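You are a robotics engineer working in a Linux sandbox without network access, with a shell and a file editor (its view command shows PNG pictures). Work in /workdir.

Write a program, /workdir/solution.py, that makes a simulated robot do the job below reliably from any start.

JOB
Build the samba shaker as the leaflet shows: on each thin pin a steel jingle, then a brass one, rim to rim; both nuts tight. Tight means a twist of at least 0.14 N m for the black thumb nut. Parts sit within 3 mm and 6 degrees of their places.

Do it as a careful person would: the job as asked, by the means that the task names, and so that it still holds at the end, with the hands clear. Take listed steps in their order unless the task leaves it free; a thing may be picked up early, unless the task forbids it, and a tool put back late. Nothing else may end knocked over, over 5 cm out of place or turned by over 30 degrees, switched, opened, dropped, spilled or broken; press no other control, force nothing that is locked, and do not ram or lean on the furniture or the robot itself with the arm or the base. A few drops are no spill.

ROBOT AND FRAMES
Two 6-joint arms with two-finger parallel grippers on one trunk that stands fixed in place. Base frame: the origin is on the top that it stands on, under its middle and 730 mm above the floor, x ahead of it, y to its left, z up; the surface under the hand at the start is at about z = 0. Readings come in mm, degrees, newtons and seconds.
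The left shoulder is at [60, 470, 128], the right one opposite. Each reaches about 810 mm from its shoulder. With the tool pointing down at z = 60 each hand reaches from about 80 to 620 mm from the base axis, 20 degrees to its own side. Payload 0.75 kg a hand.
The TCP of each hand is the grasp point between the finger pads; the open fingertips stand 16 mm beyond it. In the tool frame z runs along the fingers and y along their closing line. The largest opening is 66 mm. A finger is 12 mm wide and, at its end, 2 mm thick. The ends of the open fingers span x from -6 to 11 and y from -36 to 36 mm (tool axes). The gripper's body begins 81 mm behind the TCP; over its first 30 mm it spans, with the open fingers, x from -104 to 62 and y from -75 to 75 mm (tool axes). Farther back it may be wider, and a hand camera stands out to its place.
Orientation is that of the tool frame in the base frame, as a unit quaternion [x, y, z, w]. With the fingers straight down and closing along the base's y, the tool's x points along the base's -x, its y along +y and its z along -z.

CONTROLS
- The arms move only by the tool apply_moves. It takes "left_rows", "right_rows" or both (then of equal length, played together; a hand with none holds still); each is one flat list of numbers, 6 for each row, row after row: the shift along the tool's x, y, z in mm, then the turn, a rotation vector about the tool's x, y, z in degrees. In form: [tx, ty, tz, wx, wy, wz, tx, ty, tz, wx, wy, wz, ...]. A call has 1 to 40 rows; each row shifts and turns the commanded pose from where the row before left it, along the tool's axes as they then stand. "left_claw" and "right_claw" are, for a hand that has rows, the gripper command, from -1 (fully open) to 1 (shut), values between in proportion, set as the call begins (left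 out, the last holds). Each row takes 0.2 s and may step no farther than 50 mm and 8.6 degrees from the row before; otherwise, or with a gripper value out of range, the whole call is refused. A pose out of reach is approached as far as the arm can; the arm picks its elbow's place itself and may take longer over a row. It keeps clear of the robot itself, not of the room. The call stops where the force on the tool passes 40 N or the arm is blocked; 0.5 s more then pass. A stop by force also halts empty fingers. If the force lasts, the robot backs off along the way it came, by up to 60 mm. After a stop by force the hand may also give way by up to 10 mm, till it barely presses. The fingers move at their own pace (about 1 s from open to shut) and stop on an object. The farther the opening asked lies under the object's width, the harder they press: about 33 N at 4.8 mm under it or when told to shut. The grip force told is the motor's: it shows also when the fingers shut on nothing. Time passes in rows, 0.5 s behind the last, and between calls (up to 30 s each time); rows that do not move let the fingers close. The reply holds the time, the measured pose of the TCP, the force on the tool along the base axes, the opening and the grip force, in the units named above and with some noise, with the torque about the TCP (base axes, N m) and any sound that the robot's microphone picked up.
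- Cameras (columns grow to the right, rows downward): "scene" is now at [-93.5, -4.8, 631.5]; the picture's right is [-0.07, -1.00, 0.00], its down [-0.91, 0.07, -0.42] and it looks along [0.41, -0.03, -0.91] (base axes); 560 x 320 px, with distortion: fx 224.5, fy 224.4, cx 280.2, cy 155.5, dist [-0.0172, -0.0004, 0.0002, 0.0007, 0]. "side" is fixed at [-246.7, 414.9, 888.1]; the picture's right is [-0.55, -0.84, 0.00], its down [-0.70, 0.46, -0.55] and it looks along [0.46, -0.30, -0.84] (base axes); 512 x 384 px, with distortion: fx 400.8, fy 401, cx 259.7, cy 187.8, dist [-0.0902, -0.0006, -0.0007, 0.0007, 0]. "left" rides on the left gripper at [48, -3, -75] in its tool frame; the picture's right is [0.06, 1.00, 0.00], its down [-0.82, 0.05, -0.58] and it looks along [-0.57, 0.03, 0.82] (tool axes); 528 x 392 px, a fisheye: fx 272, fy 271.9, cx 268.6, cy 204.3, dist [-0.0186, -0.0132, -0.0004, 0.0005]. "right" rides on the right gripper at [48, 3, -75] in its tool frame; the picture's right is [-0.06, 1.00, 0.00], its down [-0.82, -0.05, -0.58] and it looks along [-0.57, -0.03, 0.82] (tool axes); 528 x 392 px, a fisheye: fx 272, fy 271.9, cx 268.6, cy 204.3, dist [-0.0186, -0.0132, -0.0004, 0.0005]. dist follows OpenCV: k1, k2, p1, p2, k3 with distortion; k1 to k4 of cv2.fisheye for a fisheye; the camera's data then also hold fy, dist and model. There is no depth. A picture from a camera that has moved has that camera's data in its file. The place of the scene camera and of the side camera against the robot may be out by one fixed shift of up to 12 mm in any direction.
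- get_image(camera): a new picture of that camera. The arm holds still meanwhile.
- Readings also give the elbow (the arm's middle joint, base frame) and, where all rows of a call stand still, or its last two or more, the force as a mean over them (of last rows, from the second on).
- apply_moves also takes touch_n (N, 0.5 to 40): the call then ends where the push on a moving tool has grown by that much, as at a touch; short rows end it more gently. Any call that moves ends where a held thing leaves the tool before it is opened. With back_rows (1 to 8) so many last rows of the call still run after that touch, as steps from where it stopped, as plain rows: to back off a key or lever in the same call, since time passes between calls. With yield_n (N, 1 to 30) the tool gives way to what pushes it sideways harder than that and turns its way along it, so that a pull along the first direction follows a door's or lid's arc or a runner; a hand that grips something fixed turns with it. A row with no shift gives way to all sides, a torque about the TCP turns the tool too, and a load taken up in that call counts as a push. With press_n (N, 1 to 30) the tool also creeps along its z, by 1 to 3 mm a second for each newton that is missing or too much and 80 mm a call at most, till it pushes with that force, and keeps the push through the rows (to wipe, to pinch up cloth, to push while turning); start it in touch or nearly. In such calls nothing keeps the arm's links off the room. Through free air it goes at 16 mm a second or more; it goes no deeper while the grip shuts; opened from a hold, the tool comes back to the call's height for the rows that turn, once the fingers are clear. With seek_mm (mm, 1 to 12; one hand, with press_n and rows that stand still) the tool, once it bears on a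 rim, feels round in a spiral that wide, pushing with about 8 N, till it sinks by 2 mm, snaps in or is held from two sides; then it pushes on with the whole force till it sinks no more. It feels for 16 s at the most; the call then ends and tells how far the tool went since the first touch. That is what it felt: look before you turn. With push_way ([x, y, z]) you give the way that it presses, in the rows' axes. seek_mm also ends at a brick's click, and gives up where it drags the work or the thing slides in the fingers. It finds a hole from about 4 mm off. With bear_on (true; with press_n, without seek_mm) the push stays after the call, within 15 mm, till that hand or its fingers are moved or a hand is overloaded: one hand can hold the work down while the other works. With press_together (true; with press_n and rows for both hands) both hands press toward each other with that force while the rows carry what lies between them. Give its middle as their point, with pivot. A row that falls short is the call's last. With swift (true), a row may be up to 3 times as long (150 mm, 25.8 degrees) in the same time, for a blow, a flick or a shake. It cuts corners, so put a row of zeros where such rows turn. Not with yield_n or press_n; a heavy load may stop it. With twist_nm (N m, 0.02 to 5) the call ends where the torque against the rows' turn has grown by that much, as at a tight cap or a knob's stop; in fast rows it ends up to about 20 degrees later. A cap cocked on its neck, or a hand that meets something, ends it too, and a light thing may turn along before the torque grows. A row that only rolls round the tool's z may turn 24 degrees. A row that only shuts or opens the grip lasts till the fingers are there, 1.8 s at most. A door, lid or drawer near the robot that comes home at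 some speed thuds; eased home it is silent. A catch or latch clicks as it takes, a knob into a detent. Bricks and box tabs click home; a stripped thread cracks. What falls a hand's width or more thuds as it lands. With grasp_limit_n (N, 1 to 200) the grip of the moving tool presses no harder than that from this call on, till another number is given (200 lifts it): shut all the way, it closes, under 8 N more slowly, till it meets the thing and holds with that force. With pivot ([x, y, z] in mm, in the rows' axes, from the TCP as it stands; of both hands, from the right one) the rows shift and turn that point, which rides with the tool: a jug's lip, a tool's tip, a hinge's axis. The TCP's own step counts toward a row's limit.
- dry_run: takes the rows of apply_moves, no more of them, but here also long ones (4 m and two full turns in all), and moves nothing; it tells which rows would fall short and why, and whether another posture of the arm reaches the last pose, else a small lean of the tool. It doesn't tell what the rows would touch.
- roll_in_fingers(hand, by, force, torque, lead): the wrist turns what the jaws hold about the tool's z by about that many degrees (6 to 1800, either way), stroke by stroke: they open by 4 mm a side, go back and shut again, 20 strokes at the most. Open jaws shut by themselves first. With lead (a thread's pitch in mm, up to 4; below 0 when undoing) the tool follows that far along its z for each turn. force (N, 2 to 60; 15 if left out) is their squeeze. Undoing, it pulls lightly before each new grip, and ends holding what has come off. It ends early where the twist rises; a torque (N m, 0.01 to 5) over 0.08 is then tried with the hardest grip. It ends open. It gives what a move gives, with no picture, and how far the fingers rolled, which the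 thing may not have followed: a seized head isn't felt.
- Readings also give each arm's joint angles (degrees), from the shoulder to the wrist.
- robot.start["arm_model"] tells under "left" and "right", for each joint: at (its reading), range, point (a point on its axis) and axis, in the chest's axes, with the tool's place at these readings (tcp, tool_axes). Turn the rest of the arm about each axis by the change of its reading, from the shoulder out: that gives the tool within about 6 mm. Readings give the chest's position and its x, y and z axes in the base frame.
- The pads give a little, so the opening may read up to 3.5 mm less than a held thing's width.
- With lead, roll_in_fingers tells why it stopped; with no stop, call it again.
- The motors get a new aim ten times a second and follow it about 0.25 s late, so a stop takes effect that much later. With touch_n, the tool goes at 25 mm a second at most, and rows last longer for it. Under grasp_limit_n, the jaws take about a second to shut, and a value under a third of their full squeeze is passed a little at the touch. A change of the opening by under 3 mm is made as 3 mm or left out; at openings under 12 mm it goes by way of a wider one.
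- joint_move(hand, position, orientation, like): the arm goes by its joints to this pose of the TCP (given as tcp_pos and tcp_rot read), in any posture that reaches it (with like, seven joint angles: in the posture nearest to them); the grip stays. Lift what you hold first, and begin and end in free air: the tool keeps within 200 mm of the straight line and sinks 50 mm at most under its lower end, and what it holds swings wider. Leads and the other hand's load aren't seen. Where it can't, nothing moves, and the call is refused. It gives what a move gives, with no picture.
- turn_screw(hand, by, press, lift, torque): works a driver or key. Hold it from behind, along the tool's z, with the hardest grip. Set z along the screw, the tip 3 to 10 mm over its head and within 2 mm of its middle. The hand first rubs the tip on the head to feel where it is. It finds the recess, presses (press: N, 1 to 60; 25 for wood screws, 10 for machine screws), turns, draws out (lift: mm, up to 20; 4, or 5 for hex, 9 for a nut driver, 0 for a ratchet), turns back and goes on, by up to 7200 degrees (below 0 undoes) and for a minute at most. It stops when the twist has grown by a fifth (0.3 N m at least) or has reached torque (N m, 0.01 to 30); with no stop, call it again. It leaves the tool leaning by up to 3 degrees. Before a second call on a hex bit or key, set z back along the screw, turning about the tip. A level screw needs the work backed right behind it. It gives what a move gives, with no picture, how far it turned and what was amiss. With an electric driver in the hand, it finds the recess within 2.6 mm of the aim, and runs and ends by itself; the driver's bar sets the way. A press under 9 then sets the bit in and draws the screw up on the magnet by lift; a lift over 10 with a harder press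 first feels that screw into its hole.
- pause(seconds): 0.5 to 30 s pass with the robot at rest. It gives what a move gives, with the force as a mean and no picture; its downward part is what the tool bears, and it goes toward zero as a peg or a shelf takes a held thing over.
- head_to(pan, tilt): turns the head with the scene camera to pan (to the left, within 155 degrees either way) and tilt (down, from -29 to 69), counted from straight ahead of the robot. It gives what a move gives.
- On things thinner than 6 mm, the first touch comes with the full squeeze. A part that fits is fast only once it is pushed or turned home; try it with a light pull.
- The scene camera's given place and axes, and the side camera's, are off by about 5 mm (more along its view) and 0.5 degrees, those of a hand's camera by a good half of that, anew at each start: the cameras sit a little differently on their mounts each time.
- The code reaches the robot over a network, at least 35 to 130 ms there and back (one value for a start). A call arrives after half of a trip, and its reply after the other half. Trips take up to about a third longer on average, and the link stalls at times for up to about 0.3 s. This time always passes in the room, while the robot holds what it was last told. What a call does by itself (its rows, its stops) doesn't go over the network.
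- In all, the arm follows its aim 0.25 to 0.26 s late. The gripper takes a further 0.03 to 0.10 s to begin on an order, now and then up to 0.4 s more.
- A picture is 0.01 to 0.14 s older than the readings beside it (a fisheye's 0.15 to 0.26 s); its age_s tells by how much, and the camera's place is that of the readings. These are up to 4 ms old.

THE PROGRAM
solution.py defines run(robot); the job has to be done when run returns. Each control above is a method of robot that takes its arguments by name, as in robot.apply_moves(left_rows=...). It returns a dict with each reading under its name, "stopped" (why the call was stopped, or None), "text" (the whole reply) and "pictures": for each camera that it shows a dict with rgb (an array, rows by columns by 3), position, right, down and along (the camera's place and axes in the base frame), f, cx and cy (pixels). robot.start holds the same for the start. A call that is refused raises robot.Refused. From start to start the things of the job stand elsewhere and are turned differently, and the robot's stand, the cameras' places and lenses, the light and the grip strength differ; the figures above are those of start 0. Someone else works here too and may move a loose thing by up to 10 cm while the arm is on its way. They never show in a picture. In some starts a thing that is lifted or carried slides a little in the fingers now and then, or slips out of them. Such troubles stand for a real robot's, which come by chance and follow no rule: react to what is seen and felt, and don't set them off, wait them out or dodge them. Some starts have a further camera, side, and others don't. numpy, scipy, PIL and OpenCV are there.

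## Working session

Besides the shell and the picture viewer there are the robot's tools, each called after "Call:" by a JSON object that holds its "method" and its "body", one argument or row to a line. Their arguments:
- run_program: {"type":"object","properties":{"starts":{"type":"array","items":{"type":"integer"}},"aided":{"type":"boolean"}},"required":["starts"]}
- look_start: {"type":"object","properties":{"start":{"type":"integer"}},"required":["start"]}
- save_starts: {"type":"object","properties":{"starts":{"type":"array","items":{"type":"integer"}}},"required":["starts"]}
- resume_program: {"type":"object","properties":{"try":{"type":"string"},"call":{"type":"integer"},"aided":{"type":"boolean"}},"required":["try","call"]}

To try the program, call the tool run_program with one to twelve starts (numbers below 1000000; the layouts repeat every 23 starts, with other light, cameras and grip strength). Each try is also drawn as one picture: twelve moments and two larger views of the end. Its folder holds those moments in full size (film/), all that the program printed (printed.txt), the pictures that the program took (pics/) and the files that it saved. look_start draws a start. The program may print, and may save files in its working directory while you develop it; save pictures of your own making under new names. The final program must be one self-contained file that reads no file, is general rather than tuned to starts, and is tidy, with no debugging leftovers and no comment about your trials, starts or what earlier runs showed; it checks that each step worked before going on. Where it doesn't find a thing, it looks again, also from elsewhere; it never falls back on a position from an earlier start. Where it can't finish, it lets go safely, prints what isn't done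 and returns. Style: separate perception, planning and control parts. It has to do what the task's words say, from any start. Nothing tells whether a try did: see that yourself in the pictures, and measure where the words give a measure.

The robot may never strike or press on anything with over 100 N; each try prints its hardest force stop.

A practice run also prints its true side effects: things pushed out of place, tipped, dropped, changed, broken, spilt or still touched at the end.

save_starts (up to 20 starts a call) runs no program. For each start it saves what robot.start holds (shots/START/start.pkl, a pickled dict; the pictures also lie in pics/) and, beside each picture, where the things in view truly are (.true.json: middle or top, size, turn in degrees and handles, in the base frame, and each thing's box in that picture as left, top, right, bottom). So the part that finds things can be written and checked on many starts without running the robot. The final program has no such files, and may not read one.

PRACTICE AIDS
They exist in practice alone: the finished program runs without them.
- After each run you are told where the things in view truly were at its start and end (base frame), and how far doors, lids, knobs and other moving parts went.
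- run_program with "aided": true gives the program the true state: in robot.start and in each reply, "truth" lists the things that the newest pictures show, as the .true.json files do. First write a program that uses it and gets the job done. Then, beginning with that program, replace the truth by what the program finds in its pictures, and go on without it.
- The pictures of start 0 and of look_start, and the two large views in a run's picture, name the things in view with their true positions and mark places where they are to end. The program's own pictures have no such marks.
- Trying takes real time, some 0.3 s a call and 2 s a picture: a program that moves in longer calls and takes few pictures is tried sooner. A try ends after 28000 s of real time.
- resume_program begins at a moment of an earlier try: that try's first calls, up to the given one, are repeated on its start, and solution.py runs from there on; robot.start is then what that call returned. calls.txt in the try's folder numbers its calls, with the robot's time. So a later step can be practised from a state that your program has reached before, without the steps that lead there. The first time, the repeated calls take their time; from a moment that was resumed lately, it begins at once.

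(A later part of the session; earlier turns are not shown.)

```bash
cd /workdir && cat src/g_bench.py src/h_job.py
```

```text
# ======================================================================================
# CONTROL: the single actions of the two arms at the table
# ======================================================================================


class Bench:
    """Looking round, and taking things up and putting them down."""

    def __init__(self, robot):
        self.robot, self.world = robot, World()
        self.arms = [Arm(robot, side, self.world.estimate) for side in ("left", "right")]
        self.active = list(self.arms)

    def room(self, without=None):
        return Room([t for t in self.world.things if t is not without])

    def park(self, arm):
        if arm in self.active:
            heading = np.sign(arm.chain.shoulder[1]) * 0.6
            point = place(flat_pose(*arm.chain.shoulder[:2], heading), (225, 0, 260))
            arm.travel(self.room(), tool_pose(point, heading))
            self.active.remove(arm)

    def use(self, arm):
        """Clears the table for one arm."""
        for other in self.arms:
            if other is not arm:
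                self.park(other)
        self.active = [arm]

    def fixed_view(self, camera):
        return self.world.fixed_view(camera, self.robot.get_image(camera=camera)["pictures"][camera])

    def overview(self):
        """Parks both arms and checks where everything is."""
        for arm in self.arms:
            self.park(arm)
        view = self.fixed_view("scene")
        self.world.survey(view)
        return view

    def other_views(self):
        """Views of the table from ever new places."""
        if "side" in self.robot.start["pictures"]:
            yield self.fixed_view("side")
        for arm in self.arms:
            side = np.sign(arm.chain.shoulder[1])
            for bearing, span, roll in ((0.2, 300, 0), (-0.6, 400, 0), (-1.1, 400, 0), (-1.5, 330, 0), (0.9, 280, 0)):
                self.use(arm)
                point = place(flat_pose(*arm.chain.shoulder[:2], side * bearing), (span, 0, 240))
                arm.travel(self.room(), tool_pose(point, side * bearing + roll, 0.15))
                yield self.look(arm)

    def find(self, found):
        """Looks for missing things, also from elsewhere, until `found` says that it is enough."""
        if not found():
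            self.overview()
        if not found():
            for view in self.other_views():
                self.world.find_missing(view)
                if found():
                    break
        return found()

    def calibrate(self):
        """Learns from views of the large things where the hands and the cameras truly are."""
        self.robot.head_to(pan=0, tilt=62)
        for arm in self.arms:
            arm.line(shifted(arm.tool, np.array([-40, 0, max(0, 270 - arm.tool[2, 3])])), opening=66)
        scene, views = self.overview(), []
        if not self.find(lambda: self.world.frame.known):
            raise Unfinished("the frame is nowhere to be seen")
        for arm in self.arms:
            self.use(arm)
            near = min((place(self.world.frame.pose, (x, 0, 0)) for x in (-150, 150)),
                       key=lambda p: np.linalg.norm(p - arm.chain.shoulder))
            heading = outward(arm.chain, near)
            span = np.linalg.norm((near - arm.chain.shoulder)[:2])
            for more, height, roll, tilt in ((-20, 200, 0, 0), (20, 150, 1.3, 0), (60, 130, -1.3, 0), (90, 120, 0, 0.2)):
                point = place(flat_pose(*arm.chain.shoulder[:2], heading), (np.clip(span + more, 220, 520), 0, height))
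                arm.travel(self.room(), tool_pose(point, heading + roll, tilt))
                views.append((arm, self.look(arm)))
        self.world.estimate.doubt_all()
        self.world.refresh(scene)
        for index, (arm, view) in enumerate(views):
            arm.chain.arrive(view.joints)
            if index % 4 == 0:
                arm.eye.measure_fingers(view, arm.opening)
            self.world.refresh(view)

    def look(self, arm):
        """A hand camera's view, with the load and the large things in it measured."""
        view = arm.look()
        if arm.load is not None:
            shape = arm.load.kind.shape
            if not arm.grips(GRIPS[arm.load.kind].width):
                raise Mishap(f"the {arm.load.kind.name} has slipped out")
            arm.hold = arm.eye.measure_load(view, shape, arm.hold, arm.opening)
            view.riders.append((shape, lambda: arm.chain.true_tool(view.joints) @ arm.hold))
        view.found = self.world.refresh(view)
        return view

    def pick(self, transfer, part):
        arm, grip = transfer.arm, GRIPS[part.kind]

        def grasp():
            heading = transfer.take_heading
            if part.kind.period:
                heading += wrapped(yaw_of(part.pose) - heading, np.pi)
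            return grasp_pose(part.kind, part.pose, heading, transfer.tilt)

        def sight():
            if not self.world.measure(self.look(arm), part):
                raise Mishap(f"the {part.kind.name} is not where it was")

        self.use(arm)
        arm.travel(self.room(), carry_pose(grasp()), opening=grip.opening)
        sight()
        arm.line(shifted(grasp(), UP * (part.kind.height + 14)))
        sight()
        arm.line(shifted(grasp(), UP * 6), 10)
        arm.settle(shifted(grasp(), UP * 6), grip.tool_point, 1.0, 2.0)
        arm.line(shifted(grasp(), UP * 1), 5)
        arm.settle(grasp(), grip.tool_point, 0.8, 1.1)
        arm.hold = inverse(arm.tool) @ part.pose
        arm.hold[1, 3] = 0
        arm.set_opening(0)
        if not arm.grips(grip.width):
            raise Mishap(f"the fingers have missed the {part.kind.name}")
        arm.load, part.held, part.known = part, True, False
        arm.rise()
        self.look(arm)

    def release(self, arm):
        part = arm.load
        arm.set_opening(GRIPS[part.kind].width + 8)
        arm.load, part.held = None, False
        return part

    def put_down(self, transfer):
        arm = transfer.arm
        self.use(arm)
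        arm.travel(self.room(), carry_pose(held_pose(transfer, transfer.target), arm.load.kind, arm.hold))
        self.look(arm)
        goal = held_pose(transfer, transfer.target)
        lowest = min(0, place(goal, [(-1, 0, FINGERTIP), (9, 0, FINGERTIP)])[:, 2].min())
        arm.line(shifted(goal, UP * (10 - lowest)), 15)
        arm.line(shifted(goal, UP * (2 - lowest)), 4)
        arm.settle(shifted(goal, UP * (0.5 - lowest)), arm.hold[:3, 3], 3, 0.8)
        where = arm.load_pose
        self.release(arm).put(*where[:2, 3], yaw_of(where), sigma=3)
        arm.rise()

    def recover(self):
        """After a mishap: lets go of all but a well held part, rises and looks at everything anew."""
        for arm in self.active:
            if arm.load is not None and not arm.grips(GRIPS[arm.load.kind].width):
                arm.load.held, arm.load = False, None
            if arm.load is None:
                arm.set_opening(min(66, max(arm.opening + 8, 32)))
            arm.rise()
        if self.world.frame.known:
            self.world.estimate.loosen(self.world.frame, (3, 3, 0.02))
        self.overview()


class Mounter:
    """Slips a held part over its pin or pins."""

    def __init__(self, bench, transfer, seat):
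        self.bench, self.transfer, self.seat = bench, transfer, seat
        self.arm, self.world, self.frame = transfer.arm, bench.world, bench.world.frame
        self.touch = seat.pin_top - seat.kind.mouth

    def above(self, height, aside=0.0):
        return held_pose(self.transfer, self.frame.pose @ flat_pose(self.seat.along, aside, z=height))

    @property
    def mouth(self):
        return place(self.arm.hold, UP * self.seat.kind.mouth)

    def sight_frame(self):
        arm, room = self.arm, self.bench.room()
        if self.seat.kind is RAIL:
            lookout = self.above(CLEAR_HEIGHT, 50 * np.sign(place(inverse(self.frame.pose), arm.chain.shoulder)[1]))
        else:
            lookout = plan_lookout(arm.chain, room, self.above(CLEAR_HEIGHT), self.frame.pose)
        arm.travel(room, lookout)
        if not self.world.shows_frame(self.bench.look(arm)):
            raise Mishap("the frame is not where it was")

    def hover(self):
        self.arm.travel(self.bench.room(), self.above(CLEAR_HEIGHT))
        self.arm.line(self.above(self.touch + 10), 12)
        self.bench.look(self.arm)
        self.arm.settle(self.above(self.touch + 6), self.mouth, yaw_tolerance=0.003 if self.seat.kind is RAIL else 0.05)

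    def slip_on(self):
        """Lowers the part, feeling for the hole if it stalls, and tells whether it got down to its seat."""
        arm, seat = self.arm, self.seat
        depth = 4 + np.linalg.norm(arm.tool[:3, 3] - arm.chain.shoulder) / 160
        arm.creep(self.above(self.touch - depth), self.mouth, free=False)
        if seat.level + 2 < self.touch - depth and arm.load_pose[2, 3] < self.touch - depth / 2:
            arm.line(self.above(seat.level + 2), 6, free=False)
        for _ in range(2):
            before = arm.load_pose[2, 3]
            if before < seat.level + seat.near_enough:
                break
            arm.seek(3)
            self.world.estimate.loosen(self.frame, (4, 4, 0.02))
            if arm.load_pose[2, 3] > before - 3:
                break
        self.world.estimate.loosen(self.frame, (1, 1, 0.006))
        return arm.load_pose[2, 3] < seat.level + seat.near_enough

    def mount(self):
        """Returns the part, let go at its seat."""
        self.bench.use(self.arm)
        for _ in range(2):
            self.sight_frame()
            self.hover()
            if self.slip_on():
                part = self.bench.release(self.arm)
                part.put(self.seat.along, 0, level=self.seat.level, parent=self.frame, sigma=0.6)
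                if part.kind is RAIL:
                    self.world.estimate.reset(part, 0, (0.5, 0.5, 0.003))
                return part
        raise Mishap(f"the {self.seat} doesn't go on")

    def sits_well(self, part):
        """Looks, from several sides if need be, whether the part sits at its seat."""
        self.arm.rise()
        over = self.arm.tool
        for roll in (0, 0.8, -0.8):
            if roll:
                self.arm.travel(self.bench.room(), shifted(over @ flat_pose(0, 0, roll), UP * 10))
            if self.world.sits_well(self.bench.look(self.arm), part):
                return True
        return False


class NutDriver:
    """Screws a nut down with one hand while the other holds the frame by its far handle."""

    FIRM, TIGHT = 0.25, 0.18
    LAST_TURN, MOST_TURNS = np.radians(27), 11

    def __init__(self, bench, seat):
        self.bench, self.seat, self.nut = bench, seat, seat.part
        self.world, self.frame = bench.world, bench.world.frame
        self.arm, self.holder = sorted(bench.arms, key=lambda a: np.linalg.norm(self.nut.pose[:3, 3] - a.chain.shoulder))

    def hold_frame(self):
        arm, grip, bench = self.holder, GRIPS[FRAME], self.bench

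        def grasp():
            handle = self.frame.pose @ flat_pose(-np.sign(self.seat.along) * HANDLE_MIDDLE, 0)
            return grasp_pose(FRAME, handle, best_grasp(arm.chain, bench.room(), FRAME, handle, 0, grip.opening)[1], 0)

        bench.use(arm)
        arm.travel(bench.room(), carry_pose(grasp()), opening=grip.opening)
        if not self.world.shows_frame(bench.look(arm)):
            raise Mishap("the frame is not where it was")
        arm.line(shifted(grasp(), UP * 30))
        bench.look(arm)
        arm.line(shifted(grasp(), UP * 3), 10)
        arm.settle(grasp(), grip.tool_point, 0.8, 2.5)
        arm.set_opening(0)
        if not arm.grips(grip.width):
            raise Mishap("the fingers have missed the handle")
        self.world.estimate.loosen(self.frame, (1, 1, 0.006))

    def grasp(self, heading):
        return grasp_pose(NUT, self.nut.pose, heading, 0)

    def reach_nut(self, heading):
        arm, bench = self.arm, self.bench
        bench.active.append(arm)
        arm.travel(bench.room(), plan_lookout(arm.chain, bench.room(), carry_pose(self.grasp(heading)), self.frame.pose),
                   opening=GRIPS[NUT].opening)
        view = bench.look(arm)
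        if not (self.world.shows_frame(view) and self.world.inspect(view, self.nut) is not None):
            raise Mishap("the nut is not seen on its stud")
        arm.line(self.grasp(heading_of(arm.tool)), 8)

    def snug(self, friction):
        """Turns on by small steps until the nut is firm; returns the twist reached, in N m."""
        twists = [0.0]
        for _ in range(9):
            self.arm.roll(self.LAST_TURN / 9, 0.03)
            twists.append(self.arm.twist - friction)
            if np.mean(twists[-2:]) > self.FIRM:
                break
        return max(np.convolve(twists, (0.5, 0.5)))

    def screw_down(self, first, last):
        """Turns the nut stroke by stroke between two headings and tells whether it got tight."""
        arm, frictions, turned = self.arm, [], 0.0
        natural = (first + last) / 2
        while turned < 2 * np.pi * self.MOST_TURNS:
            arm.roll(natural + wrapped(heading_of(arm.tool) - natural) - first)
            frictions.append(abs(arm.twist))
            self.world.estimate.loosen(self.frame, (1, 1, 0.004))
            self.bench.look(arm)
            arm.settle(self.grasp(first), GRIPS[NUT].tool_point, 1.2, 1.5, 0.1, 3)
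            arm.set_opening(0)
            if not arm.grips(GRIPS[NUT].width):
                raise Mishap("the fingers have missed the nut")
            start, stroke = arm.joints, max(first - last - self.LAST_TURN, 0.5)
            stopped = arm.roll(stroke, 0.17, PITCH * stroke / (2 * np.pi), twist_nm=0.1)
            stroke = (arm.joints - start) @ arm.chain.roll
            turned += max(stroke, 1)
            tight = stopped and self.snug(np.mean(frictions)) > self.TIGHT
            self.nut.level = max(RAIL_TOP, self.nut.level - PITCH * stroke / (2 * np.pi))
            arm.set_opening(GRIPS[NUT].width + 11)
            if tight:
                return True
        return False

    def tighten(self):
        """Tells whether the nut ends tight and down on the rail."""
        self.hold_frame()
        first, last = plan_sweep(self.arm.chain, self.bench.room(self.nut), self.nut.pose)
        self.reach_nut((first + last) / 2)
        tight = self.screw_down(first, last)
        self.nut.level = RAIL_TOP
        self.arm.rise()
        self.holder.set_opening(GRIPS[FRAME].opening)
        self.holder.rise()
        self.world.estimate.loosen(self.frame, (1, 1, 0.006))
        self.arm.travel(self.bench.room(), plan_lookout(
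            self.arm.chain, self.bench.room(), carry_pose(self.grasp((first + last) / 2)), self.frame.pose))
        return self.world.sits_well(self.bench.look(self.arm), self.nut) and tight


# ======================================================================================
# THE JOB
# ======================================================================================


class Seat:
    """A part's place on the frame."""

    def __init__(self, kind, along, level):
        self.kind, self.along, self.level = kind, along, level
        self.pin_top = STUD_TOP if along in STUDS or kind is RAIL else PIN_TOP
        self.near_enough = 2.2 if kind is NUT else 7.5
        self.part, self.done = None, False

    def __str__(self):
        return f"{self.kind.name} at {self.along:+.0f} mm along the frame"


class Job:
    """The leaflet's steps in their order, each tried again after a mishap."""

    ATTEMPTS = 8

    def __init__(self, robot):
        self.bench = Bench(robot)
        self.world = self.bench.world
        self.seats = ([Seat(STEEL, x, BAR_TOP) for x in THIN_PINS] + [Seat(BRASS, x, BAR_TOP + 7) for x in THIN_PINS]
                      + [Seat(SPACER, x, BAR_TOP) for x in (0.0,) + STUDS] + [Seat(RAIL, 0.0, 42.0)]
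                      + [Seat(NUT, x, THREAD_START) for x in STUDS])
        self.transfer = None

    def spare(self, kind):
        return [t for t in self.world.things if t.kind is kind and t.parent is not self.world.frame]

    def plan(self, seat):
        """The cheapest way to bring a part to a seat, or else a step nearer to it."""
        target = self.world.frame.pose @ flat_pose(seat.along, 0, z=seat.level)
        for planner in (plan_transfer, plan_relay):
            plans = [(planner(self.bench.arms, self.bench.room(t), t.kind, t.pose, target), t) for t in self.spare(seat.kind)]
            transfer, part = min(plans, key=lambda entry: entry[0].cost)
            if transfer.cost < np.inf:
                return transfer, part
        raise Unfinished(f"no {seat.kind.name} can be brought to its place")

    def advance(self, seat):
        """Does the next thing that a seat needs."""
        bench, world = self.bench, self.world
        if not bench.find(lambda: world.frame.known):
            raise Unfinished("the frame is nowhere to be seen")
        if seat.part is not None:
            seat.done = NutDriver(bench, seat).tighten()
            return
        if self.transfer is None or self.transfer.arm.load is None:
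            if not bench.find(lambda: self.spare(seat.kind)):
                raise Unfinished(f"no {seat.kind.name} is to be seen")
            self.transfer, part = self.plan(seat)
            bench.pick(self.transfer, part)
        if self.transfer.target[2, 3] < 1:
            bench.put_down(self.transfer)
            return
        mounter = Mounter(bench, self.transfer, seat)
        part = mounter.mount()
        if not mounter.sits_well(part):
            part.known, part.parent = False, None
            raise Unfinished(f"the {seat} is not seen at its seat")
        seat.part, seat.done = part, seat.kind is not NUT

    def fill(self, seat):
        troubled = False
        for _ in range(self.ATTEMPTS):
            try:
                if troubled:
                    self.bench.recover()
                troubled = False
                self.advance(seat)
            except Mishap as mishap:
                print(f"Trying again: {mishap}")
                troubled = True
            if seat.done:
                return
        raise Unfinished(f"the {seat} could not be fitted")

    def assemble(self):
        for seat in self.seats:
            if not seat.done:
                self.fill(seat)
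        self.bench.overview()

    def build(self):
        self.bench.calibrate()
        self.assemble()


def run(robot):
    Job(robot).build()
```

```bash
cd /workdir && cat src/c_things.py src/d_world.py
```

```text
# ======================================================================================
# PERCEPTION: what the things look like, and the estimate of where everything is
# ======================================================================================

THIN_PINS = (-95.0, -40.0, 40.0, 95.0)
STUDS = (-135.0, 135.0)
PIN_TOP, STUD_TOP, BAR_TOP, RAIL_TOP, THREAD_START = 50.0, 63.0, 12.0, 52.0, 57.4
HANDLE_MIDDLE, PITCH = 195.0, 1.0
PEGS = [(x, y) for x in (-39.0, 39.0) for y in (-39.0, 39.0)]
FINGERTIP = 16.2


class Kind:
    """A sort of thing: its size, the shapes that it is known by, and others that only take room.

    It looks the same after a turn by `period`; a pin enters it at the height `mouth`."""

    def __init__(self, name, size, shapes, extras=(), period=0.0, mouth=0.0):
        self.name, self.shape, self.shapes, self.extras = name, shapes[0], shapes, list(extras)
        self.length, self.width, self.height = size
        self.period, self.mouth = period, mouth


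def pin_shape(x, radius, top):
    return Shape(lathe((radius, BAR_TOP), (radius, top)) + (x, 0, 0), "grey")


FRAME = Kind("frame", (310, 36, BAR_TOP),
             [Shape(box(154.8, 18, BAR_TOP, 2), "green")]
             + [Shape(box(40, 14, 19.8, 3.3) + (x, 0, 0), "black") for x in (-HANDLE_MIDDLE, HANDLE_MIDDLE)],
             [pin_shape(x, 2, PIN_TOP) for x in THIN_PINS] + [pin_shape(0, 3, PIN_TOP)]
             + [pin_shape(x, 3, STUD_TOP) for x in STUDS], period=np.pi)
RAIL = Kind("rail", (310, 36, 10),
            [Shape(box(154.9, 17.8, 10, 0.3), "yellow",
                   [(x, 0, 10, 3.7) for x in (0,) + STUDS] + [(x, 0, 10, 3.1) for x in THIN_PINS])], period=np.pi)
BOARD = Kind("peg board", (136, 136, 10), [Shape(box(68, 68, 10, 1.5), "wood")], period=np.pi / 2)
STEEL = Kind("steel jingle", (46, 46, 7), [Shape(lathe((23, 6.9), (23, 7)), "grey", [(0, 0, 0.5, 3)])])
BRASS = Kind("brass jingle", (46, 46, 7), [Shape(lathe((23, 0), (22, 4), (19, 7)), "yellow", [(0, 0, 6.5, 3)])],
             mouth=6.0)
SPACER = Kind("spacer", (16, 16, 30), [Shape(lathe((8, 0), (8, 30)), "red")])
NUT = Kind("thumb nut", (22, 22, 19), [Shape(lathe((11, 9), (11, 19)), "black")])
LEAFLET = Kind("leaflet", (420, 193, 265),
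               [Shape([(x, y, z) for x in (-210, 210) for y, z in ((0, 0), (135, 265), (193, 0))], "grey")],
               period=2 * np.pi)
PEG_LEVELS = {STEEL: 24.0, BRASS: 19.0}


def finger_shapes(opening, whole):
    """The two fingers in the tool frame: their tips, or the room that they take as a whole."""
    corners = [(-1.07, -0.22, FINGERTIP), (8.93, -0.22, FINGERTIP), (8.93, 1.56, FINGERTIP),
               (-8.81, 1.86, -6), (13.2, 1.86, -6), (13.2, 11.7, -6)]
    if whole:
        corners += [(-28, 7, -62), (24, 7, -62), (24, 45, -50), (-28, 60, -62)]
    corners = np.array(corners) + (0, opening / 2, 0)
    return [Shape(corners * (1, side, 1), "black") for side in (-1, 1)]


class Estimate:
    """Named groups of unknowns with their joint uncertainty (an extended Kalman filter)."""

    def __init__(self):
        self.values, self.covariance = np.zeros(0), np.zeros((0, 0))
        self.slots, self.first_sigmas = {}, {}

    def __getitem__(self, key):
        return self.values[self.slots[key]]

    def reset(self, key, values, sigmas):
        if key not in self.slots:
            self.slots[key] = np.arange(len(sigmas)) + len(self.values)
            self.values = np.pad(self.values, (0, len(sigmas)))
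            self.covariance = np.pad(self.covariance, (0, len(sigmas)))
        slots = self.slots[key]
        self.values[slots] = values
        self.covariance[slots] = self.covariance[:, slots] = 0
        self.first_sigmas[key] = sigmas
        self.loosen(key, sigmas)

    def doubt_all(self):
        """Keeps the values as a first guess but forgets how sure they were."""
        for key, sigmas in self.first_sigmas.items():
            self.reset(key, self[key], sigmas)

    def loosen(self, key, sigmas):
        self.covariance[self.slots[key], self.slots[key]] += np.square(sigmas)

    def fade(self, key, kept, sigmas):
        """Forgets part of what is known about unknowns that wander round zero."""
        slots = self.slots[key]
        self.values[slots] *= kept
        self.covariance[slots] *= kept
        self.covariance[:, slots] *= kept
        self.loosen(key, np.sqrt(1 - kept ** 2) * np.asarray(sigmas))

    def _slopes(self, predict, keys):
        base, slopes = predict(), np.zeros((6, len(self.values)))
        for slot in np.concatenate([self.slots[key] for key in keys]):
            self.values[slot] += 1e-5
            slopes[:, slot] = step_between(base, predict()) / 1e-5
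            self.values[slot] -= 1e-5
        return slopes

    def spread(self, predict, keys):
        """Covariance of a pose that is predicted from the unknowns."""
        slopes = self._slopes(predict, keys)
        return slopes @ self.covariance @ slopes.T

    def fuse(self, predict, keys, seen, information, gradient, floor):
        """Takes in that a predicted pose was measured; floor is the least error of that measure."""
        damping = np.eye(6) - information @ np.linalg.inv(information + np.linalg.inv(floor))
        information, gradient = damping @ information, damping @ gradient
        before = self.values.copy()
        for _ in range(2):
            slopes = self._slopes(predict, keys)
            miss = step_between(seen, predict()) + slopes @ (before - self.values)
            cross = self.covariance @ slopes.T
            gain = cross @ np.linalg.inv(np.eye(6) + information @ slopes @ cross)
            self.values = before + gain @ (gradient - information @ miss)
        self.covariance = self.covariance - gain @ information @ cross.T
        self.covariance = (self.covariance + self.covariance.T) / 2


class Thing:
    """A thing that stands upright on the table or on another thing."""

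    def __init__(self, estimate, kind):
        self.estimate, self.kind = estimate, kind
        self.parent, self.level, self.known, self.held = None, 0.0, False, False

    def put(self, x, y, yaw=0.0, level=0.0, parent=None, sigma=30.0):
        self.parent, self.level, self.known = parent, level, True
        self.estimate.reset(self, (x, y, yaw), (sigma, sigma, sigma / 150 if self.kind.period else 0))

    @property
    def keys(self):
        return [self] + (self.parent.keys if self.parent else [])

    @property
    def pose(self):
        own = flat_pose(*self.estimate[self], z=self.level)
        return self.parent.pose @ own if self.parent else own

    @property
    def top(self):
        return self.pose[2, 3] + self.kind.height


class Chain:
    """The kinematics of one arm, as its readings have them and as they truly are."""

    JOINTS = [0, 1, 3, 4, 5, 6]
    WRIST = 200.0
    DRIFT = np.r_[0.45, 0.45, 0.45, np.radians([0.1, 0.1, 0.1])]

    def __init__(self, estimate, start, side):
        model, chest = start["arm_model"][side], np.array(start["chest position"]) * UP
        self.estimate = estimate
        self.rest = np.radians(model["at"])[self.JOINTS]
        self.points = np.array(model["point"])[self.JOINTS] + chest
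        self.axes = unit(np.array(model["axis"])[self.JOINTS])
        self.tool = pose(model["tcp"] + chest, nearest_rotation(np.array(model["tool_axes"]).T))
        self.shoulder, self.roll = self.points[1], np.eye(6)[5] * np.sign(self.axes[5] @ self.tool[:3, 2])
        self.keys = [(side, name) for name in ("offsets", "sag", "stand", "drift")]
        sigmas = (np.radians([0.6, 1.5, 1.5, 2.2, 2.2, 4]), np.radians([0.7, 0.7, 0.7, 0.7]),
                  np.r_[3, 3, 3, np.radians([0.5, 0.5, 0])], self.DRIFT)
        for key, sigma in zip(self.keys, sigmas):
            estimate.reset(key, 0, sigma)
        self._seen_at, self._loads = self.rest, (None, None)

    def forward(self, joints):
        frame = np.eye(4)
        for axis, point, angle in zip(self.axes, self.points, joints - self.rest):
            rotation = turn(axis * angle)
            frame = frame @ pose(point - rotation @ point, rotation)
        return frame @ self.tool

    def jacobian(self, joints):
        """The step of the tool, in its own axes, for a turn of each joint."""
        base = self.forward(joints)
        return np.array([step_between(base, self.forward(joints + 1e-5 * e)) for e in np.eye(6)]).T / 1e-5

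    def solve(self, goal, joints, forward=None):
        """Joint angles near the given ones that put the tool at a goal."""
        for _ in range(30):
            miss = step_between((forward or self.forward)(joints), goal)
            change = np.linalg.lstsq(self.jacobian(joints), miss, rcond=None)[0]
            joints = joints + change / max(1, abs(change).max() / 0.3)
            if abs(change).max() < 2e-4:
                break
        return joints

    def aim_point(self, joints, point, target, heading):
        """Joint angles, with elbow and forearm kept, that put a tool's point at a target and turn it like a pose."""
        joints, used = joints.copy(), [0, 1, 4, 5]
        for _ in range(2):
            tool, jacobian = self.true_tool(joints), self.jacobian(joints)
            spins = tool[:3, :3] @ jacobian[3:]
            slopes = np.vstack([tool[:3, :3] @ jacobian[:3] + np.cross(spins.T, tool[:3, :3] @ point).T, spins[2]])
            miss = np.r_[target - place(tool, point), turn_vector(heading[:3, :3] @ tool[:3, :3].T)[2]]
            joints[used] += np.linalg.solve(slopes[:, used], miss)
        return joints

    def posture(self, tool):
        """The joint angles, elbow up, at which the tool truly has a pose."""
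        x, y, _ = place(tool, (0, 0, -self.WRIST)) - self.shoulder
        seed = np.array([self.axes[0, 2] * np.arctan2(y, x), 0.2, 1.5, 0, 1.4, 0])
        return wrapped(self.solve(tool, seed, self.true_tool))

    def true_tool(self, joints):
        offsets, sag, stand, drift = (self.estimate[key] for key in self.keys)
        bent = joints + offsets + np.r_[0, sag, 0] * self._load(joints)
        foot = pose(self.shoulder * (1, 1, 0))
        return stepped(stepped(foot, stand) @ inverse(foot) @ self.forward(bent), drift)

    def _load(self, joints):
        """How heavily the hand's weight bears on each joint."""
        if self._loads[0] is not joints:
            heights = [place(self.forward(joints + 1e-5 * e), (0, 0, -110))[2] for e in np.eye(7, 6)]
            self._loads = joints, (heights[6] - np.array(heights[:6])) / 1e-5 / 500
        return self._loads[1]

    def arrive(self, joints):
        """Notes that the arm is looked at in a new posture, where its small errors differ."""
        way = np.linalg.norm((joints - self._seen_at) * (1, 1, 1, 1, 1, 0.3))
        self.estimate.fade(self.keys[3], np.exp(-0.05 - way / 0.8), self.DRIFT)
        self._seen_at = joints


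class View:
    """A picture, the camera's pose as the estimate has it, and what rides in front of the camera."""

    def __init__(self, picture, camera, keys, riders=(), joints=None):
        self.picture, self.camera, self.keys = picture, camera, keys
        self.riders, self.joints, self.found = list(riders), joints, {}

    def aim(self, covers=()):
        """Brings the picture up to date with the estimate and hides what may cover a thing."""
        picture = self.picture
        picture.camera, picture.free = self.camera(), picture.lit.copy()
        for shape, where in self.riders:
            picture.hide(shape, where())
        for thing, shapes in covers:
            where = thing.pose
            for shape in shapes:
                picture.hide(shape, where, 2)
        return picture


class World:
    """The things of the job, and how pictures tell where they are."""

    FIXED_CAMERA = np.r_[8, 8, 9, np.radians([0.5, 0.5, 0.5])]

    def __init__(self):
        self.estimate = Estimate()
        self.leaflet, self.frame, self.rail = (Thing(self.estimate, k) for k in (LEAFLET, FRAME, RAIL))
        self.boards = [Thing(self.estimate, BOARD) for _ in range(2)]
        counts = {STEEL: 4, BRASS: 4, SPACER: 3, NUT: 2}
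        self.parts = [self.rail] + [Thing(self.estimate, k) for k, n in counts.items() for _ in range(n)]
        self.everything = [self.leaflet, self.frame] + self.boards + self.parts

    @property
    def things(self):
        return [t for t in self.everything if t.known and (t.parent is None or t.parent.known)]

    def fixed_view(self, name, data):
        picture = Picture(data)
        if name not in self.estimate.slots:
            self.estimate.reset(name, 0, self.FIXED_CAMERA)
        return View(picture, lambda: stepped(picture.told, self.estimate[name]), [name])

    def _covers(self, thing):
        others = [t for t in self.things if t is not thing and t is not self.leaflet]
        top = thing.top if thing.known else thing.kind.height
        covers = [(t, [t.kind.shape]) for t in others if t.top > top + 1 and t.pose[2, 3] < top + 60]
        if self.frame.known and thing.parent is not self.frame:
            covers.append((self.frame, FRAME.extras))
        return covers

    def measure(self, view, thing):
        """Fits a thing where it is expected: True if it is there, False if not, None if unseen."""
        def predict():
            return inverse(view.camera()) @ thing.pose

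        keys, picture = view.keys + thing.keys, view.aim()
        outlines = [shape.silhouette(thing.pose, picture.camera, 0.05)[0] for shape in thing.kind.shapes]
        if not picture.shows(picture.pixels(np.vstack(outlines))).any():
            return None
        picture = view.aim(self._covers(thing))
        distance = np.linalg.norm(predict()[:3, 3])
        floor = np.diag(np.r_[[0.12 + distance / 1200] * 3, [0.002 if thing.kind.period else 0.05] * 3] ** 2)
        spread = self.estimate.spread(predict, keys) + floor
        doubt = np.sqrt(np.trace(spread[:3, :3]) + spread[5, 5] * (thing.kind.length / 2) ** 2)
        size = picture.focal[0] * max(thing.kind.width, 30) / distance
        reach = np.clip(2.5 * doubt * picture.focal[0] / distance + 3, 5, max(size, 5))
        fit = Fit(picture, thing.kind.shapes, thing.pose, 4 * spread, reach)
        if fit.shown < (24 if thing.kind.period else 12):
            return None
        self.last_fit = fit
        if fit.support < 0.5 or picture.coverage(thing.kind.shapes, fit.pose) < 0.33:
            return False
        if fit.ends_shown >= 6 and fit.ends_matched < 0.35 * fit.ends_shown:
            return False
        seen = inverse(picture.camera) @ fit.pose
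        surprise = step_between(predict(), seen)
        if surprise @ np.linalg.solve(spread, surprise) > 20:
            if thing.kind.period and (fit.shown < 70 or fit.support < 0.75):
                return None
            self.estimate.loosen(thing, abs(surprise[[0, 1, 5]]) + np.hypot(*surprise[:2]) * np.array([1, 1, 0]))
        self.estimate.fuse(predict, keys, seen, fit.information, fit.gradient, floor)
        return True

    def refresh(self, view):
        """Measures the large things that a view shows, which also corrects the camera's pose."""
        marks = [t for t in self.boards + [self.rail, self.frame] if t.known and t.parent is None]
        marks += [t for t in self.things if t.parent is self.frame and t.kind in (SPACER, RAIL)]
        return {thing: self.measure(view, thing) for thing in marks}

    def shows_frame(self, view):
        """Whether a refreshed view has borne out the frame's place."""
        return any(found and self.frame in (thing, thing.parent) for thing, found in view.found.items())

    def sits_well(self, view, part):
        step = self.inspect(view, part)
        return step is not None and np.hypot(*step[:2]) < 3 and abs(step[2]) < 3.5

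    def inspect(self, view, part):
        """How a part is seen to sit against its place, as a step; None if it isn't near there."""
        picture = view.aim(self._covers(part))
        spread = np.diag(np.r_[2.5, 2.5, 2, 0.08, 0.08, 0.02] ** 2)
        fit = Fit(picture, [part.kind.shape], part.pose, spread, 12)
        self.last_fit = fit
        if fit.shown >= 12 and fit.support > 0.5 and picture.coverage(part.kind.shapes, fit.pose) > 0.33:
            return step_between(part.pose, fit.pose)
        return None

    def search(self, view, thing):
        """Looks all over a picture for a thing that stands on the table."""
        before = thing.pose if thing in self.estimate.slots else None
        thing.known = False
        kind, level = (RAIL, self.rail.level) if thing is self.rail.parent else (thing.kind, 0.0)
        for x, y, yaw in self._blobs(view, kind, level):
            if before is not None and thing.kind.period:
                yaw = yaw_of(before) + wrapped(yaw - yaw_of(before), thing.kind.period)
            thing.put(x, y, yaw)
            if self.measure(view, thing):
                return True
            thing.known = False
        return False

    def _blobs(self, view, kind, level):
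        """Places of patches that have a kind's colour and size and belong to no known thing."""
        middle = level + kind.height / 2
        alike = [(t, [s for s in t.kind.shapes + t.kind.extras
                      if s.material == kind.shape.material or t is self.leaflet]) for t in self.things]
        picture = view.aim(alike)
        mask = ((picture.materials[kind.shape.material] > 0.5) & (picture.free > 0)).astype(np.uint8)
        outlines = [c[:, 0] for c in cv2.findContours(mask, cv2.RETR_EXTERNAL, cv2.CHAIN_APPROX_NONE)[0]]
        outlines = [c for c in outlines if len(c) > 7 and on_table(picture.on_level(c, middle)).all()]
        if kind is FRAME and outlines:
            outlines.append(np.vstack(outlines))
        found = []
        for outline in outlines:
            spots = picture.on_level(outline, middle)[:, :2].astype(np.float32)
            (x, y), (length, width), angle = cv2.minAreaRect(spots)
            yaw = np.radians(angle + 90 * (width > length)) * bool(kind.period)
            expected = picture.region(kind.shape, flat_pose(x, y, yaw, level)).sum()
            ratio = (cv2.contourArea(cv2.convexHull(outline)) + len(outline) / 2) / max(expected, 1)
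            if kind.period:
                plausible = 0.7 < max(length, width) / kind.length < 1.3
            else:
                plausible = picture.backdrop(kind.shape, flat_pose(x, y)) > 0.4
            if plausible and 0.4 < ratio < 1.8:
                found.append((abs(np.log(ratio)), x, y, yaw))
        return [entry[1:] for entry in sorted(found)]

    def find_leaflet(self, view):
        picture = view.aim()
        across = np.linspace(-200, 200, 15)
        inside = [(x, 6, 12) for x in across] + [(x, z / 2, z) for x in (-198, 198) for z in (25, 50, 75)]
        outside = [(x, -12, 0) for x in across] + [(x, z / 2, z) for x in (-222, 222) for z in (0, 10, 20)]
        places = np.mgrid[300:800:8, -330:330:10, 0:1].reshape(3, -1).T
        best = (0.5,)
        for yaw in np.radians(np.arange(-110, -69, 4)):
            points = place(flat_pose(0, 0, yaw), inside + outside) + places[:, None]
            grey = sample(picture.materials["grey"], picture.pixels(points))
            scores = grey[:, :len(inside)].mean(1) - grey[:, len(inside):].mean(1)
            best = max(best, (scores.max(), *places[scores > scores.max() - 0.02].mean(0)[:2], yaw))
        if len(best) > 1:
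            self.leaflet.put(*best[1:])

    def find_jingles(self, view):
        """Notes the jingles that lie on the boards' pegs."""
        picture = view.aim()
        for board in (b for b in self.boards if b.known):
            for (kind, level), peg in itertools.product(PEG_LEVELS.items(), PEGS):
                where = board.pose @ flat_pose(*peg, z=level)
                spare = [t for t in self.parts if t.kind is kind and not t.known and not t.held]
                taken = any(np.linalg.norm(t.pose[:2, 3] - where[:2, 3]) < 20 for t in self.things)
                if spare and not taken and picture.coverage(kind.shapes, where) > 0.5:
                    spare[0].put(*peg, level=level, parent=board, sigma=0.7)

    def survey(self, view):
        """Checks the loose things against an overview and looks for those that are missing."""
        if not self.leaflet.known:
            self.find_leaflet(view)
        self.find_missing(view, check=True)

    def find_missing(self, view, check=False):
        loose = [t for t in self.everything[1:] if t.parent is not self.frame and not t.held]
        for large in (True, False):
            group = [t for t in loose if bool(t.kind.period) == large]
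            for thing in (t for t in group if t.known and check):
                thing.known = self.measure(view, thing) is not False
            if not large:
                self.find_jingles(view)
            for thing in (t for t in group if not t.known):
                self.search(view, thing)


def on_table(spots):
    """Which spots lie on the part of the table where things may be."""
    x, y = spots[..., 0], spots[..., 1]
    return (x > -180) & (x < 760) & (abs(y) < 720) & (np.hypot(x, y) > 35) & (np.hypot(x - 60, abs(y) - 470) > 85)


class HandEye:
    """The camera on one hand: its views of the table, of the fingers and of what they hold."""

    MOUNT = np.r_[2.5, 2.5, 2.5, np.radians([0.35, 0.35, 0.35])]

    def __init__(self, estimate, chain, side, reading, data):
        self.estimate, self.chain, self.key = estimate, chain, (side, "mount")
        first = Picture(data)
        self.told_mount, self.table = inverse(reading) @ first.told, first.table
        estimate.reset(self.key, 0, self.MOUNT)

    def mount(self):
        return stepped(self.told_mount, self.estimate[self.key])

    def view(self, data, joints, opening):
        self.chain.arrive(joints)
        fingers = [(shape, lambda: self.chain.true_tool(joints)) for shape in finger_shapes(opening, True)]
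        return View(Picture(data, self.table), lambda: self.chain.true_tool(joints) @ self.mount(),
                    self.chain.keys + [self.key], fingers, joints)

    def measure_fingers(self, view, opening):
        """Learns from the fingertips' outlines where the camera sits on the hand."""
        def predict():
            return inverse(self.mount())

        picture = view.picture
        picture.camera, picture.free = self.mount(), picture.lit.copy()
        floor = np.diag(np.r_[0.25, 0.25, 0.35, [0.004] * 3] ** 2)
        spread = self.estimate.spread(predict, [self.key]) + floor
        fit = Fit(picture, finger_shapes(opening, False), np.eye(4), spread, 20)
        if fit.support > 0.5:
            self.estimate.fuse(predict, [self.key], predict() @ fit.pose, fit.information, fit.gradient, floor)
        return fit.support > 0.5

    def measure_load(self, view, shape, hold, opening):
        """How a part lies in the tool frame: near where it was held, unless it has clearly slid."""
        picture = view.picture
        picture.camera, picture.free = self.mount(), picture.lit.copy()
        for finger in finger_shapes(opening, True):
            picture.hide(finger, np.eye(4), 2)
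        near, far = (Fit(picture, [shape], hold, np.diag(np.square(sigmas)), 18)
                     for sigmas in ((1, 0.5, 0.5, 0.01, 0.015, 0.01), (4, 1, 4, 0.04, 0.15, 0.04)))
        self.last_hold = near, far
        if far.support > max(0.6, near.support + 0.2):
            return far.pose
        return near.pose if near.support > 0.6 else hold
```

```bash
cd /workdir && cat src/b_picture.py
```

```text
# ======================================================================================
# PERCEPTION: pictures, outlines and model fitting
# ======================================================================================

LIGHT_GAMMA = 2.2


def ramp(values, low, high):
    return np.clip((values - low) / (high - low), 0, 1)


def sample(image, pixels):
    """Bilinear samples at an (n, m, 2) array of pixel positions."""
    pixels = np.nan_to_num(pixels).astype(np.float32)
    return cv2.remap(image, pixels[..., 0], pixels[..., 1], cv2.INTER_LINEAR,
                     borderMode=cv2.BORDER_REPLICATE)


class Picture:
    """One camera picture: its lens, and how much each pixel looks like each material.

    Colours are judged against the table's; `table` is that colour in a wider view of the same camera."""

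    def __init__(self, data, table=None):
        self.rgb = np.asarray(data["rgb"], np.float32)
        self.size = np.array(self.rgb.shape[1::-1])
        self.focal = np.array([data["f"], data.get("fy", data["f"])])
        self.centre = np.array([data["cx"], data["cy"]])
        self.dist = np.asarray(data.get("dist", np.zeros(5)), float)
        self.fisheye = data.get("model") == "fisheye"
        axes = np.array([data["right"], data["down"], data["along"]]).T
        self.told = pose(data["position"], nearest_rotation(axes))
        self.camera = self.told
        self.lit = np.ones(self.rgb.shape[:2], np.float32)
        if self.fisheye:
            border = (self.rgb.max(2) < 12).astype(np.uint8)
            rows, columns = np.indices(border.shape)
            border[np.hypot(columns - self.centre[0], rows - self.centre[1]) < 0.97 * self.focal[0]] = 0
            self.lit -= cv2.dilate(border, np.ones((13, 13), np.uint8))
        self.free = self.lit.copy()
        self.table = self._table_colour() if table is None else self._colour_like(table)
        self._classify(self.table)

    def _colour_like(self, table):
        colours = self.rgb[::4, ::4].reshape(-1, 3)
        ratios = np.log((colours + 1) / table)
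        colours = colours[(np.ptp(ratios, axis=1) < 0.045) & (ratios[:, 1] > -0.6)]
        if len(colours) < 200:
            return table
        return np.median(colours[colours[:, 1] >= np.percentile(colours[:, 1], 35)], 0)

    def _table_colour(self):
        grid = np.stack(np.meshgrid(*(np.arange(0, n, 4) for n in self.size)), -1).reshape(-1, 2)
        spots, colours = self.on_level(grid, 0), self.rgb[grid[:, 1], grid[:, 0]]
        pale = (colours.min(1) > 0.55 * colours.max(1)) & (colours[:, 1] > 60)
        near = pale & (abs(spots[:, 0] - 150) < 330) & (abs(spots[:, 1]) < 560)
        colours = colours[near if near.sum() > 200 else pale if pale.any() else slice(None)]
        colours = colours[colours[:, 1] >= np.percentile(colours[:, 1], 35)]
        blueness = colours[:, 2] / (colours[:, 1] + 1)
        return np.median(colours[blueness <= np.percentile(blueness, 30) + 0.04], 0)

    def _classify(self, table):
        self.linear = ((self.rgb / table) ** LIGHT_GAMMA).astype(np.float32)
        relative = (cv2.GaussianBlur(self.rgb, (0, 0), 0.7) + 4) / (table + 4)
        red = np.log(relative[..., 0] / relative[..., 1])
        blue = np.log(relative[..., 2] / relative[..., 1])
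        light = relative.max(2)
        seen = ramp(light, 0.14, 0.26)
        dark = ramp(light, 0.55, 0.3)
        self.materials = {
            "green": ramp(red, -0.15, -0.4) * ramp(light, 0.1, 0.2),
            "red": ramp(red + blue, 0.15, 0.45) * ramp(red, 0.15, 0.35) * seen,
            "yellow": ramp(blue, -0.38, -0.7) * ramp(red, -0.15, 0) * ramp(red, 0.7, 0.55) * seen,
            "wood": ramp(red, 0.08, 0.2) * ramp(red + blue, 0.35, 0.2) * ramp(red + blue, -0.3, -0.12) * seen,
            "grey": ramp(blue, 0.0, 0.09) * ramp(abs(red), 0.2, 0.12) * ramp(light, 0.3, 0.42),
            "black": dark * ramp(abs(red), 0.35, 0.22) * ramp(blue, -0.3, -0.12),
            "table": ramp(abs(red), 0.14, 0.08) * ramp(blue, 0.1, 0.05) * ramp(blue, -0.3, -0.2)
            * (1 - dark),
        }
        self.materials = {name: image.astype(np.float32) for name, image in self.materials.items()}

    def project(self, points):
        """Pixels of points that are given in the camera's frame."""
        k = self.dist
        if self.fisheye:
            radius = np.hypot(points[..., 0], points[..., 1]) + 1e-9
            angle = np.arctan2(radius, points[..., 2])
            a = np.minimum(angle, 1.4) ** 2
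            bent = angle * (1 + a * (k[0] + a * (k[1] + a * (k[2] + a * k[3]))))
            return points[..., :2] * (bent / radius)[..., None] * self.focal + self.centre
        x, y = (points[..., i] / np.maximum(points[..., 2], 1e-3) for i in (0, 1))
        a = np.minimum(x * x + y * y, 3.0)
        gain = 1 + a * (k[0] + a * (k[1] + a * k[4]))
        bent = np.stack([x * gain + 2 * k[2] * x * y + k[3] * (a + 2 * x * x),
                         y * gain + k[2] * (a + 2 * y * y) + 2 * k[3] * x * y], -1)
        return bent * self.focal + self.centre

    def pixels(self, points):
        """Pixels of points that are given in the base frame."""
        return self.project(place(inverse(self.camera), points))

    def rays(self, pixels):
        """Directions of sight in the base frame for an (n, 2) array of pixels."""
        flat = ((np.asarray(pixels, float) - self.centre) / self.focal).reshape(-1, 2)
        if self.fisheye:
            k, bent = self.dist, np.linalg.norm(flat, axis=1) + 1e-9
            angle = bent
            for _ in range(6):
                a = np.minimum(angle, 1.4) ** 2
                angle = bent / (1 + a * (k[0] + a * (k[1] + a * (k[2] + a * k[3]))))
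            rays = np.c_[flat * (np.sin(angle) / bent)[:, None], np.cos(angle)]
        else:
            flat = cv2.undistortPoints(flat[:, None], np.eye(3), self.dist)[:, 0]
            rays = unit(np.c_[flat, np.ones(len(flat))])
        return rays @ self.camera[:3, :3].T

    def on_level(self, pixels, height):
        """Where the pixels' rays meet a level plane."""
        rays, eye = self.rays(pixels), self.camera[:3, 3]
        return eye + rays * ((height - eye[2]) / np.minimum(rays[:, 2], -1e-3))[:, None]

    def shows(self, pixels):
        """Which pixels lie in the picture and are not hidden."""
        inside = ((pixels > 4) & (pixels < self.size - 5)).all(-1)
        whole = np.clip(np.nan_to_num(pixels).round().astype(int), 0, self.size - 1)
        return inside & (self.free[whole[..., 1], whole[..., 0]] > 0)

    def region(self, shape, where, margin=0):
        """Mask of the pixels that a shape covers, grown or shrunk by a margin in pixels."""
        mask = np.zeros(self.rgb.shape[:2], np.uint8)
        points, _ = shape.silhouette(where, self.camera, 0.02)
        cv2.fillPoly(mask, [np.clip(self.pixels(points), -3000, 3000).round().astype(np.int32)], 1)
        kernel = cv2.getStructuringElement(cv2.MORPH_ELLIPSE, (2 * abs(margin) + 1,) * 2)
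        return (cv2.dilate if margin >= 0 else cv2.erode)(mask, kernel) > 0

    def coverage(self, shapes, where):
        """The share of the visible pixels of some shapes that look like their materials."""
        looks = np.concatenate([self.materials[s.material][self.region(s, where) & (self.free > 0)] for s in shapes])
        return float(looks.mean()) if len(looks) else 0.0

    def backdrop(self, shape, where):
        """The share of the pixels round a shape that look like the bare table."""
        ring = self.region(shape, where, 6) & ~self.region(shape, where, 3) & (self.free > 0)
        return float(self.materials["table"][ring].mean()) if ring.any() else 0.0

    def hide(self, shape, where, margin=3):
        self.free[self.region(shape, where, margin)] = 0


class Shape:
    """A convex body of one material, with round holes (x, y, z, radius) in its top."""

    def __init__(self, vertices, material, holes=()):
        self.vertices = np.asarray(vertices, float)
        self.material, self.holes = material, holes

    def silhouette(self, where, camera, spacing):
        """Points along the outline, about `spacing` radians apart, and their outward normals."""
        eye, vertices = camera[:3, 3], place(where, self.vertices)
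        sights = unit(vertices - eye)
        view = -UP if sights[:, 2].max() < -0.05 else unit(sights.mean(0))
        side = unit(np.cross(view, camera[:3, 0]))
        flat = sights @ np.c_[side, np.cross(view, side)] / np.maximum(sights @ view, 0.02)[:, None]
        ring = cv2.convexHull(flat.astype(np.float32), returnPoints=False)[:, 0]
        start, end = ring, np.roll(ring, -1)
        normals = unit(np.cross(sights[start], sights[end]))
        normals *= np.sign(np.einsum("ij,ij->i", normals, vertices[start] - vertices.mean(0)))[:, None]
        arcs = np.arccos(np.clip(np.einsum("ij,ij->i", sights[start], sights[end]), -1, 1)) + 1e-9
        ends = np.cumsum(arcs)
        count = int(np.clip(ends[-1] / spacing, 24, 400))
        along = (np.arange(count) + 0.5) / count * ends[-1]
        edge = np.searchsorted(ends, along)
        share = 1 - (ends[edge] - along) / arcs[edge]
        ranges = np.linalg.norm(vertices - eye, axis=1)
        near, far = share * ranges[start][edge], (1 - share) * ranges[end][edge]
        weight = (near / (near + far))[:, None]
        return vertices[start][edge] * (1 - weight) + vertices[end][edge] * weight, normals[edge]

    def blocks(self, where, eye, points):
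        """Which points the shape's bounding box hides from an eye."""
        eye, local = place(inverse(where), eye), place(inverse(where), points)
        bounds = np.array([self.vertices.min(0) + 0.5, self.vertices.max(0) - 0.5])
        shares = (bounds[:, None] - eye) / (local - eye + 1e-9)
        return shares.min(0).max(1) < np.minimum(shares.max(0).min(1), 1)

    def edges(self, where, camera, spacing, with_holes):
        """Points on the outline and the holes' rims, with normals that point away from the material."""
        points, normals = self.silhouette(where, camera, spacing)
        for hole in self.holes if with_holes else ():
            sight = place(where, hole[:3]) - camera[:3, 3]
            if hole[3] * abs(sight @ where[:3, 2]) / (sight @ sight) > 1.1 * spacing:
                rim, outward = circle_edge(where, camera, hole[:3], hole[3], 12)
                points, normals = np.vstack([points, rim]), np.vstack([normals, -outward])
        return points, normals


def circle_edge(where, camera, centre, radius, count):
    """Points on a circle about a body's z axis, with their outward normals as a camera sees them."""
    angles = np.arange(count) * 2 * np.pi / count
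    outward = np.c_[np.cos(angles), np.sin(angles), np.zeros(count)] @ where[:3, :3].T
    points = place(where, centre) + radius * outward
    normals = unit(np.cross(np.cross(where[:3, 2], outward), points - camera[:3, 3]))
    return points, normals * np.sign(np.einsum("ij,ij->i", normals, outward))[:, None]


def box(half_length, half_width, height, bevel=0.0):
    corners = []
    for x, y, z in itertools.product((-1, 1), (-1, 1), (0, 1)):
        for cut in (1 - np.eye(3)) * bevel:
            corners.append((x * (half_length - cut[0]), y * (half_width - cut[1]), abs(z * height - cut[2])))
    return np.array(corners)


def lathe(*profile):
    angles = np.arange(48) * np.pi / 24
    return np.array([(r * np.cos(a), r * np.sin(a), z) for r, z in profile for a in angles])


def edge_terms(picture, points, normals, where):
    """Pixels and pixel normals of edge points, and how a step of the body moves the edges."""
    pixels = picture.pixels(points)
    slopes = np.stack([picture.pixels(points + 0.01 * axis) - pixels for axis in np.eye(3)], -1) / 0.01
    tangents = np.einsum("nij,nj->ni", slopes, np.cross(normals, points - picture.camera[:3, 3]))
    across = unit(np.c_[-tangents[:, 1], tangents[:, 0]])
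    gradient = np.einsum("ni,nij->nj", across, slopes)
    sign = np.sign(np.einsum("nj,nj->n", gradient, normals))[:, None]
    gradient = (gradient * sign) @ where[:3, :3]
    return pixels, across * sign, np.c_[gradient, np.cross(place(inverse(where), points), gradient)]


def find_edges(picture, material, pixels, across, reach):
    """How far outward of each pixel the material ends, and whether it clearly does."""
    steps = np.arange(-reach - 3, reach + 3.01, 0.5)
    amount = sample(picture.materials[material], pixels[:, None] + steps[:, None] * across[:, None])
    total = np.cumsum(np.c_[np.zeros(len(pixels)), amount], 1)
    k = np.arange(6, len(steps) - 6)
    drop = (total[:, k] - total[:, k - 5] - total[:, k + 6] + total[:, k + 1]) / 5
    best = np.argmax(drop - 0.25 * (steps[k] / reach) ** 2, 1)
    found = drop[np.arange(len(best)), best] > 0.4
    offsets, contrast = sharpen_edges(picture, pixels, across, steps[k][best])
    return offsets, found & (contrast > 0.1)


def sharpen_edges(picture, pixels, across, offsets):
    """Moves each offset to where the colour is halfway between the edge's two sides."""
    window = np.arange(-2.5, 2.51, 0.5)
    for _ in range(3):
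        colours = sample(picture.linear, pixels[:, None] + (offsets[:, None] + window)[..., None] * across[:, None])
        outside = colours[:, -2:].mean(1)
        change = colours[:, :2].mean(1) - outside
        share = np.einsum("nsc,nc->ns", colours - outside[:, None], change) / ((change ** 2).sum(1) + 1e-6)[:, None]
        offsets = offsets + np.clip(np.clip(share[:, 1:-1], -0.1, 1.1).sum(1) * 0.5 - 2.25, -1, 1)
    level = colours.mean(1).sum(1) / 3 + 0.05
    return offsets, np.linalg.norm(change, axis=1) / np.sqrt(level)


class Fit:
    """The pose at which bodies fixed to each other best match their edges in a picture.

    All edges may be seen a little too far out or in; that is the seventh unknown."""

    SWELL = 0.3

    def __init__(self, picture, shapes, guess, spread, reach):
        self.pose, prior = guess, np.linalg.inv(spread)
        for reach in [reach] + [r for r in (60, 40, 28, 19, 13, 9, 6, 4) if r < reach] + [3, 3]:
            slopes, offsets = self._measure(picture, shapes, reach)
            slopes = np.c_[slopes, np.ones(len(offsets))]
            pull, misses = prior @ step_between(self.pose, guess), offsets
            trust = min(1, 16 / max(len(offsets), 1)) / (0.25 + reach / 12) ** 2
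            for softness in (1, 0.5, 0.3, 0.25):
                weights = trust / (1 + (misses / (softness * reach)) ** 2) ** 2
                normal = slopes.T @ (slopes * weights[:, None]) + np.diag([0] * 6 + [self.SWELL ** -2])
                gradient, coupling = slopes.T @ (weights * offsets), normal[:6, 6] / normal[6, 6]
                self.information = normal[:6, :6] - np.outer(coupling, normal[6, :6])
                self.gradient = gradient[:6] - coupling * gradient[6]
                step = np.linalg.solve(self.information + prior, self.gradient + pull)
                misses = offsets - slopes @ np.r_[step, gradient[6] / normal[6, 6] - coupling @ step]
            self.pose = stepped(self.pose, step)
            self.gradient = self.gradient - self.information @ step
        matched = abs(misses) < 1.2
        self.support = matched.sum() / max(self.shown, 1)
        self.ends_matched = (matched & self._lengthwise(slopes)).sum()

    @staticmethod
    def _lengthwise(slopes):
        return abs(slopes[:, 0]) > 1.5 * abs(slopes[:, 1])

    def _measure(self, picture, shapes, reach):
        slopes, offsets = [np.zeros((0, 6))], [np.zeros(0)]
        self.shown = self.ends_shown = 0
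        for shape in shapes:
            points, normals = shape.edges(self.pose, picture.camera, 3 / picture.focal[0], reach < 5)
            pixels, across, terms = edge_terms(picture, points, normals, self.pose)
            shown = picture.shows(pixels + 2 * across) & picture.shows(pixels - 2 * across)
            for other in (s for s in shapes if s is not shape):
                shown &= ~other.blocks(self.pose, picture.camera[:3, 3], points)
            if shown.any():
                pixels, across, terms = pixels[shown], across[shown], terms[shown]
                found_at, found = find_edges(picture, shape.material, pixels, across, reach)
                found &= picture.shows(pixels + (found_at[:, None] + 2) * across)
                slopes.append(terms[found])
                offsets.append(found_at[found])
                self.shown += len(pixels)
                self.ends_shown += self._lengthwise(terms).sum()
        return np.vstack(slopes), np.concatenate(offsets)
```

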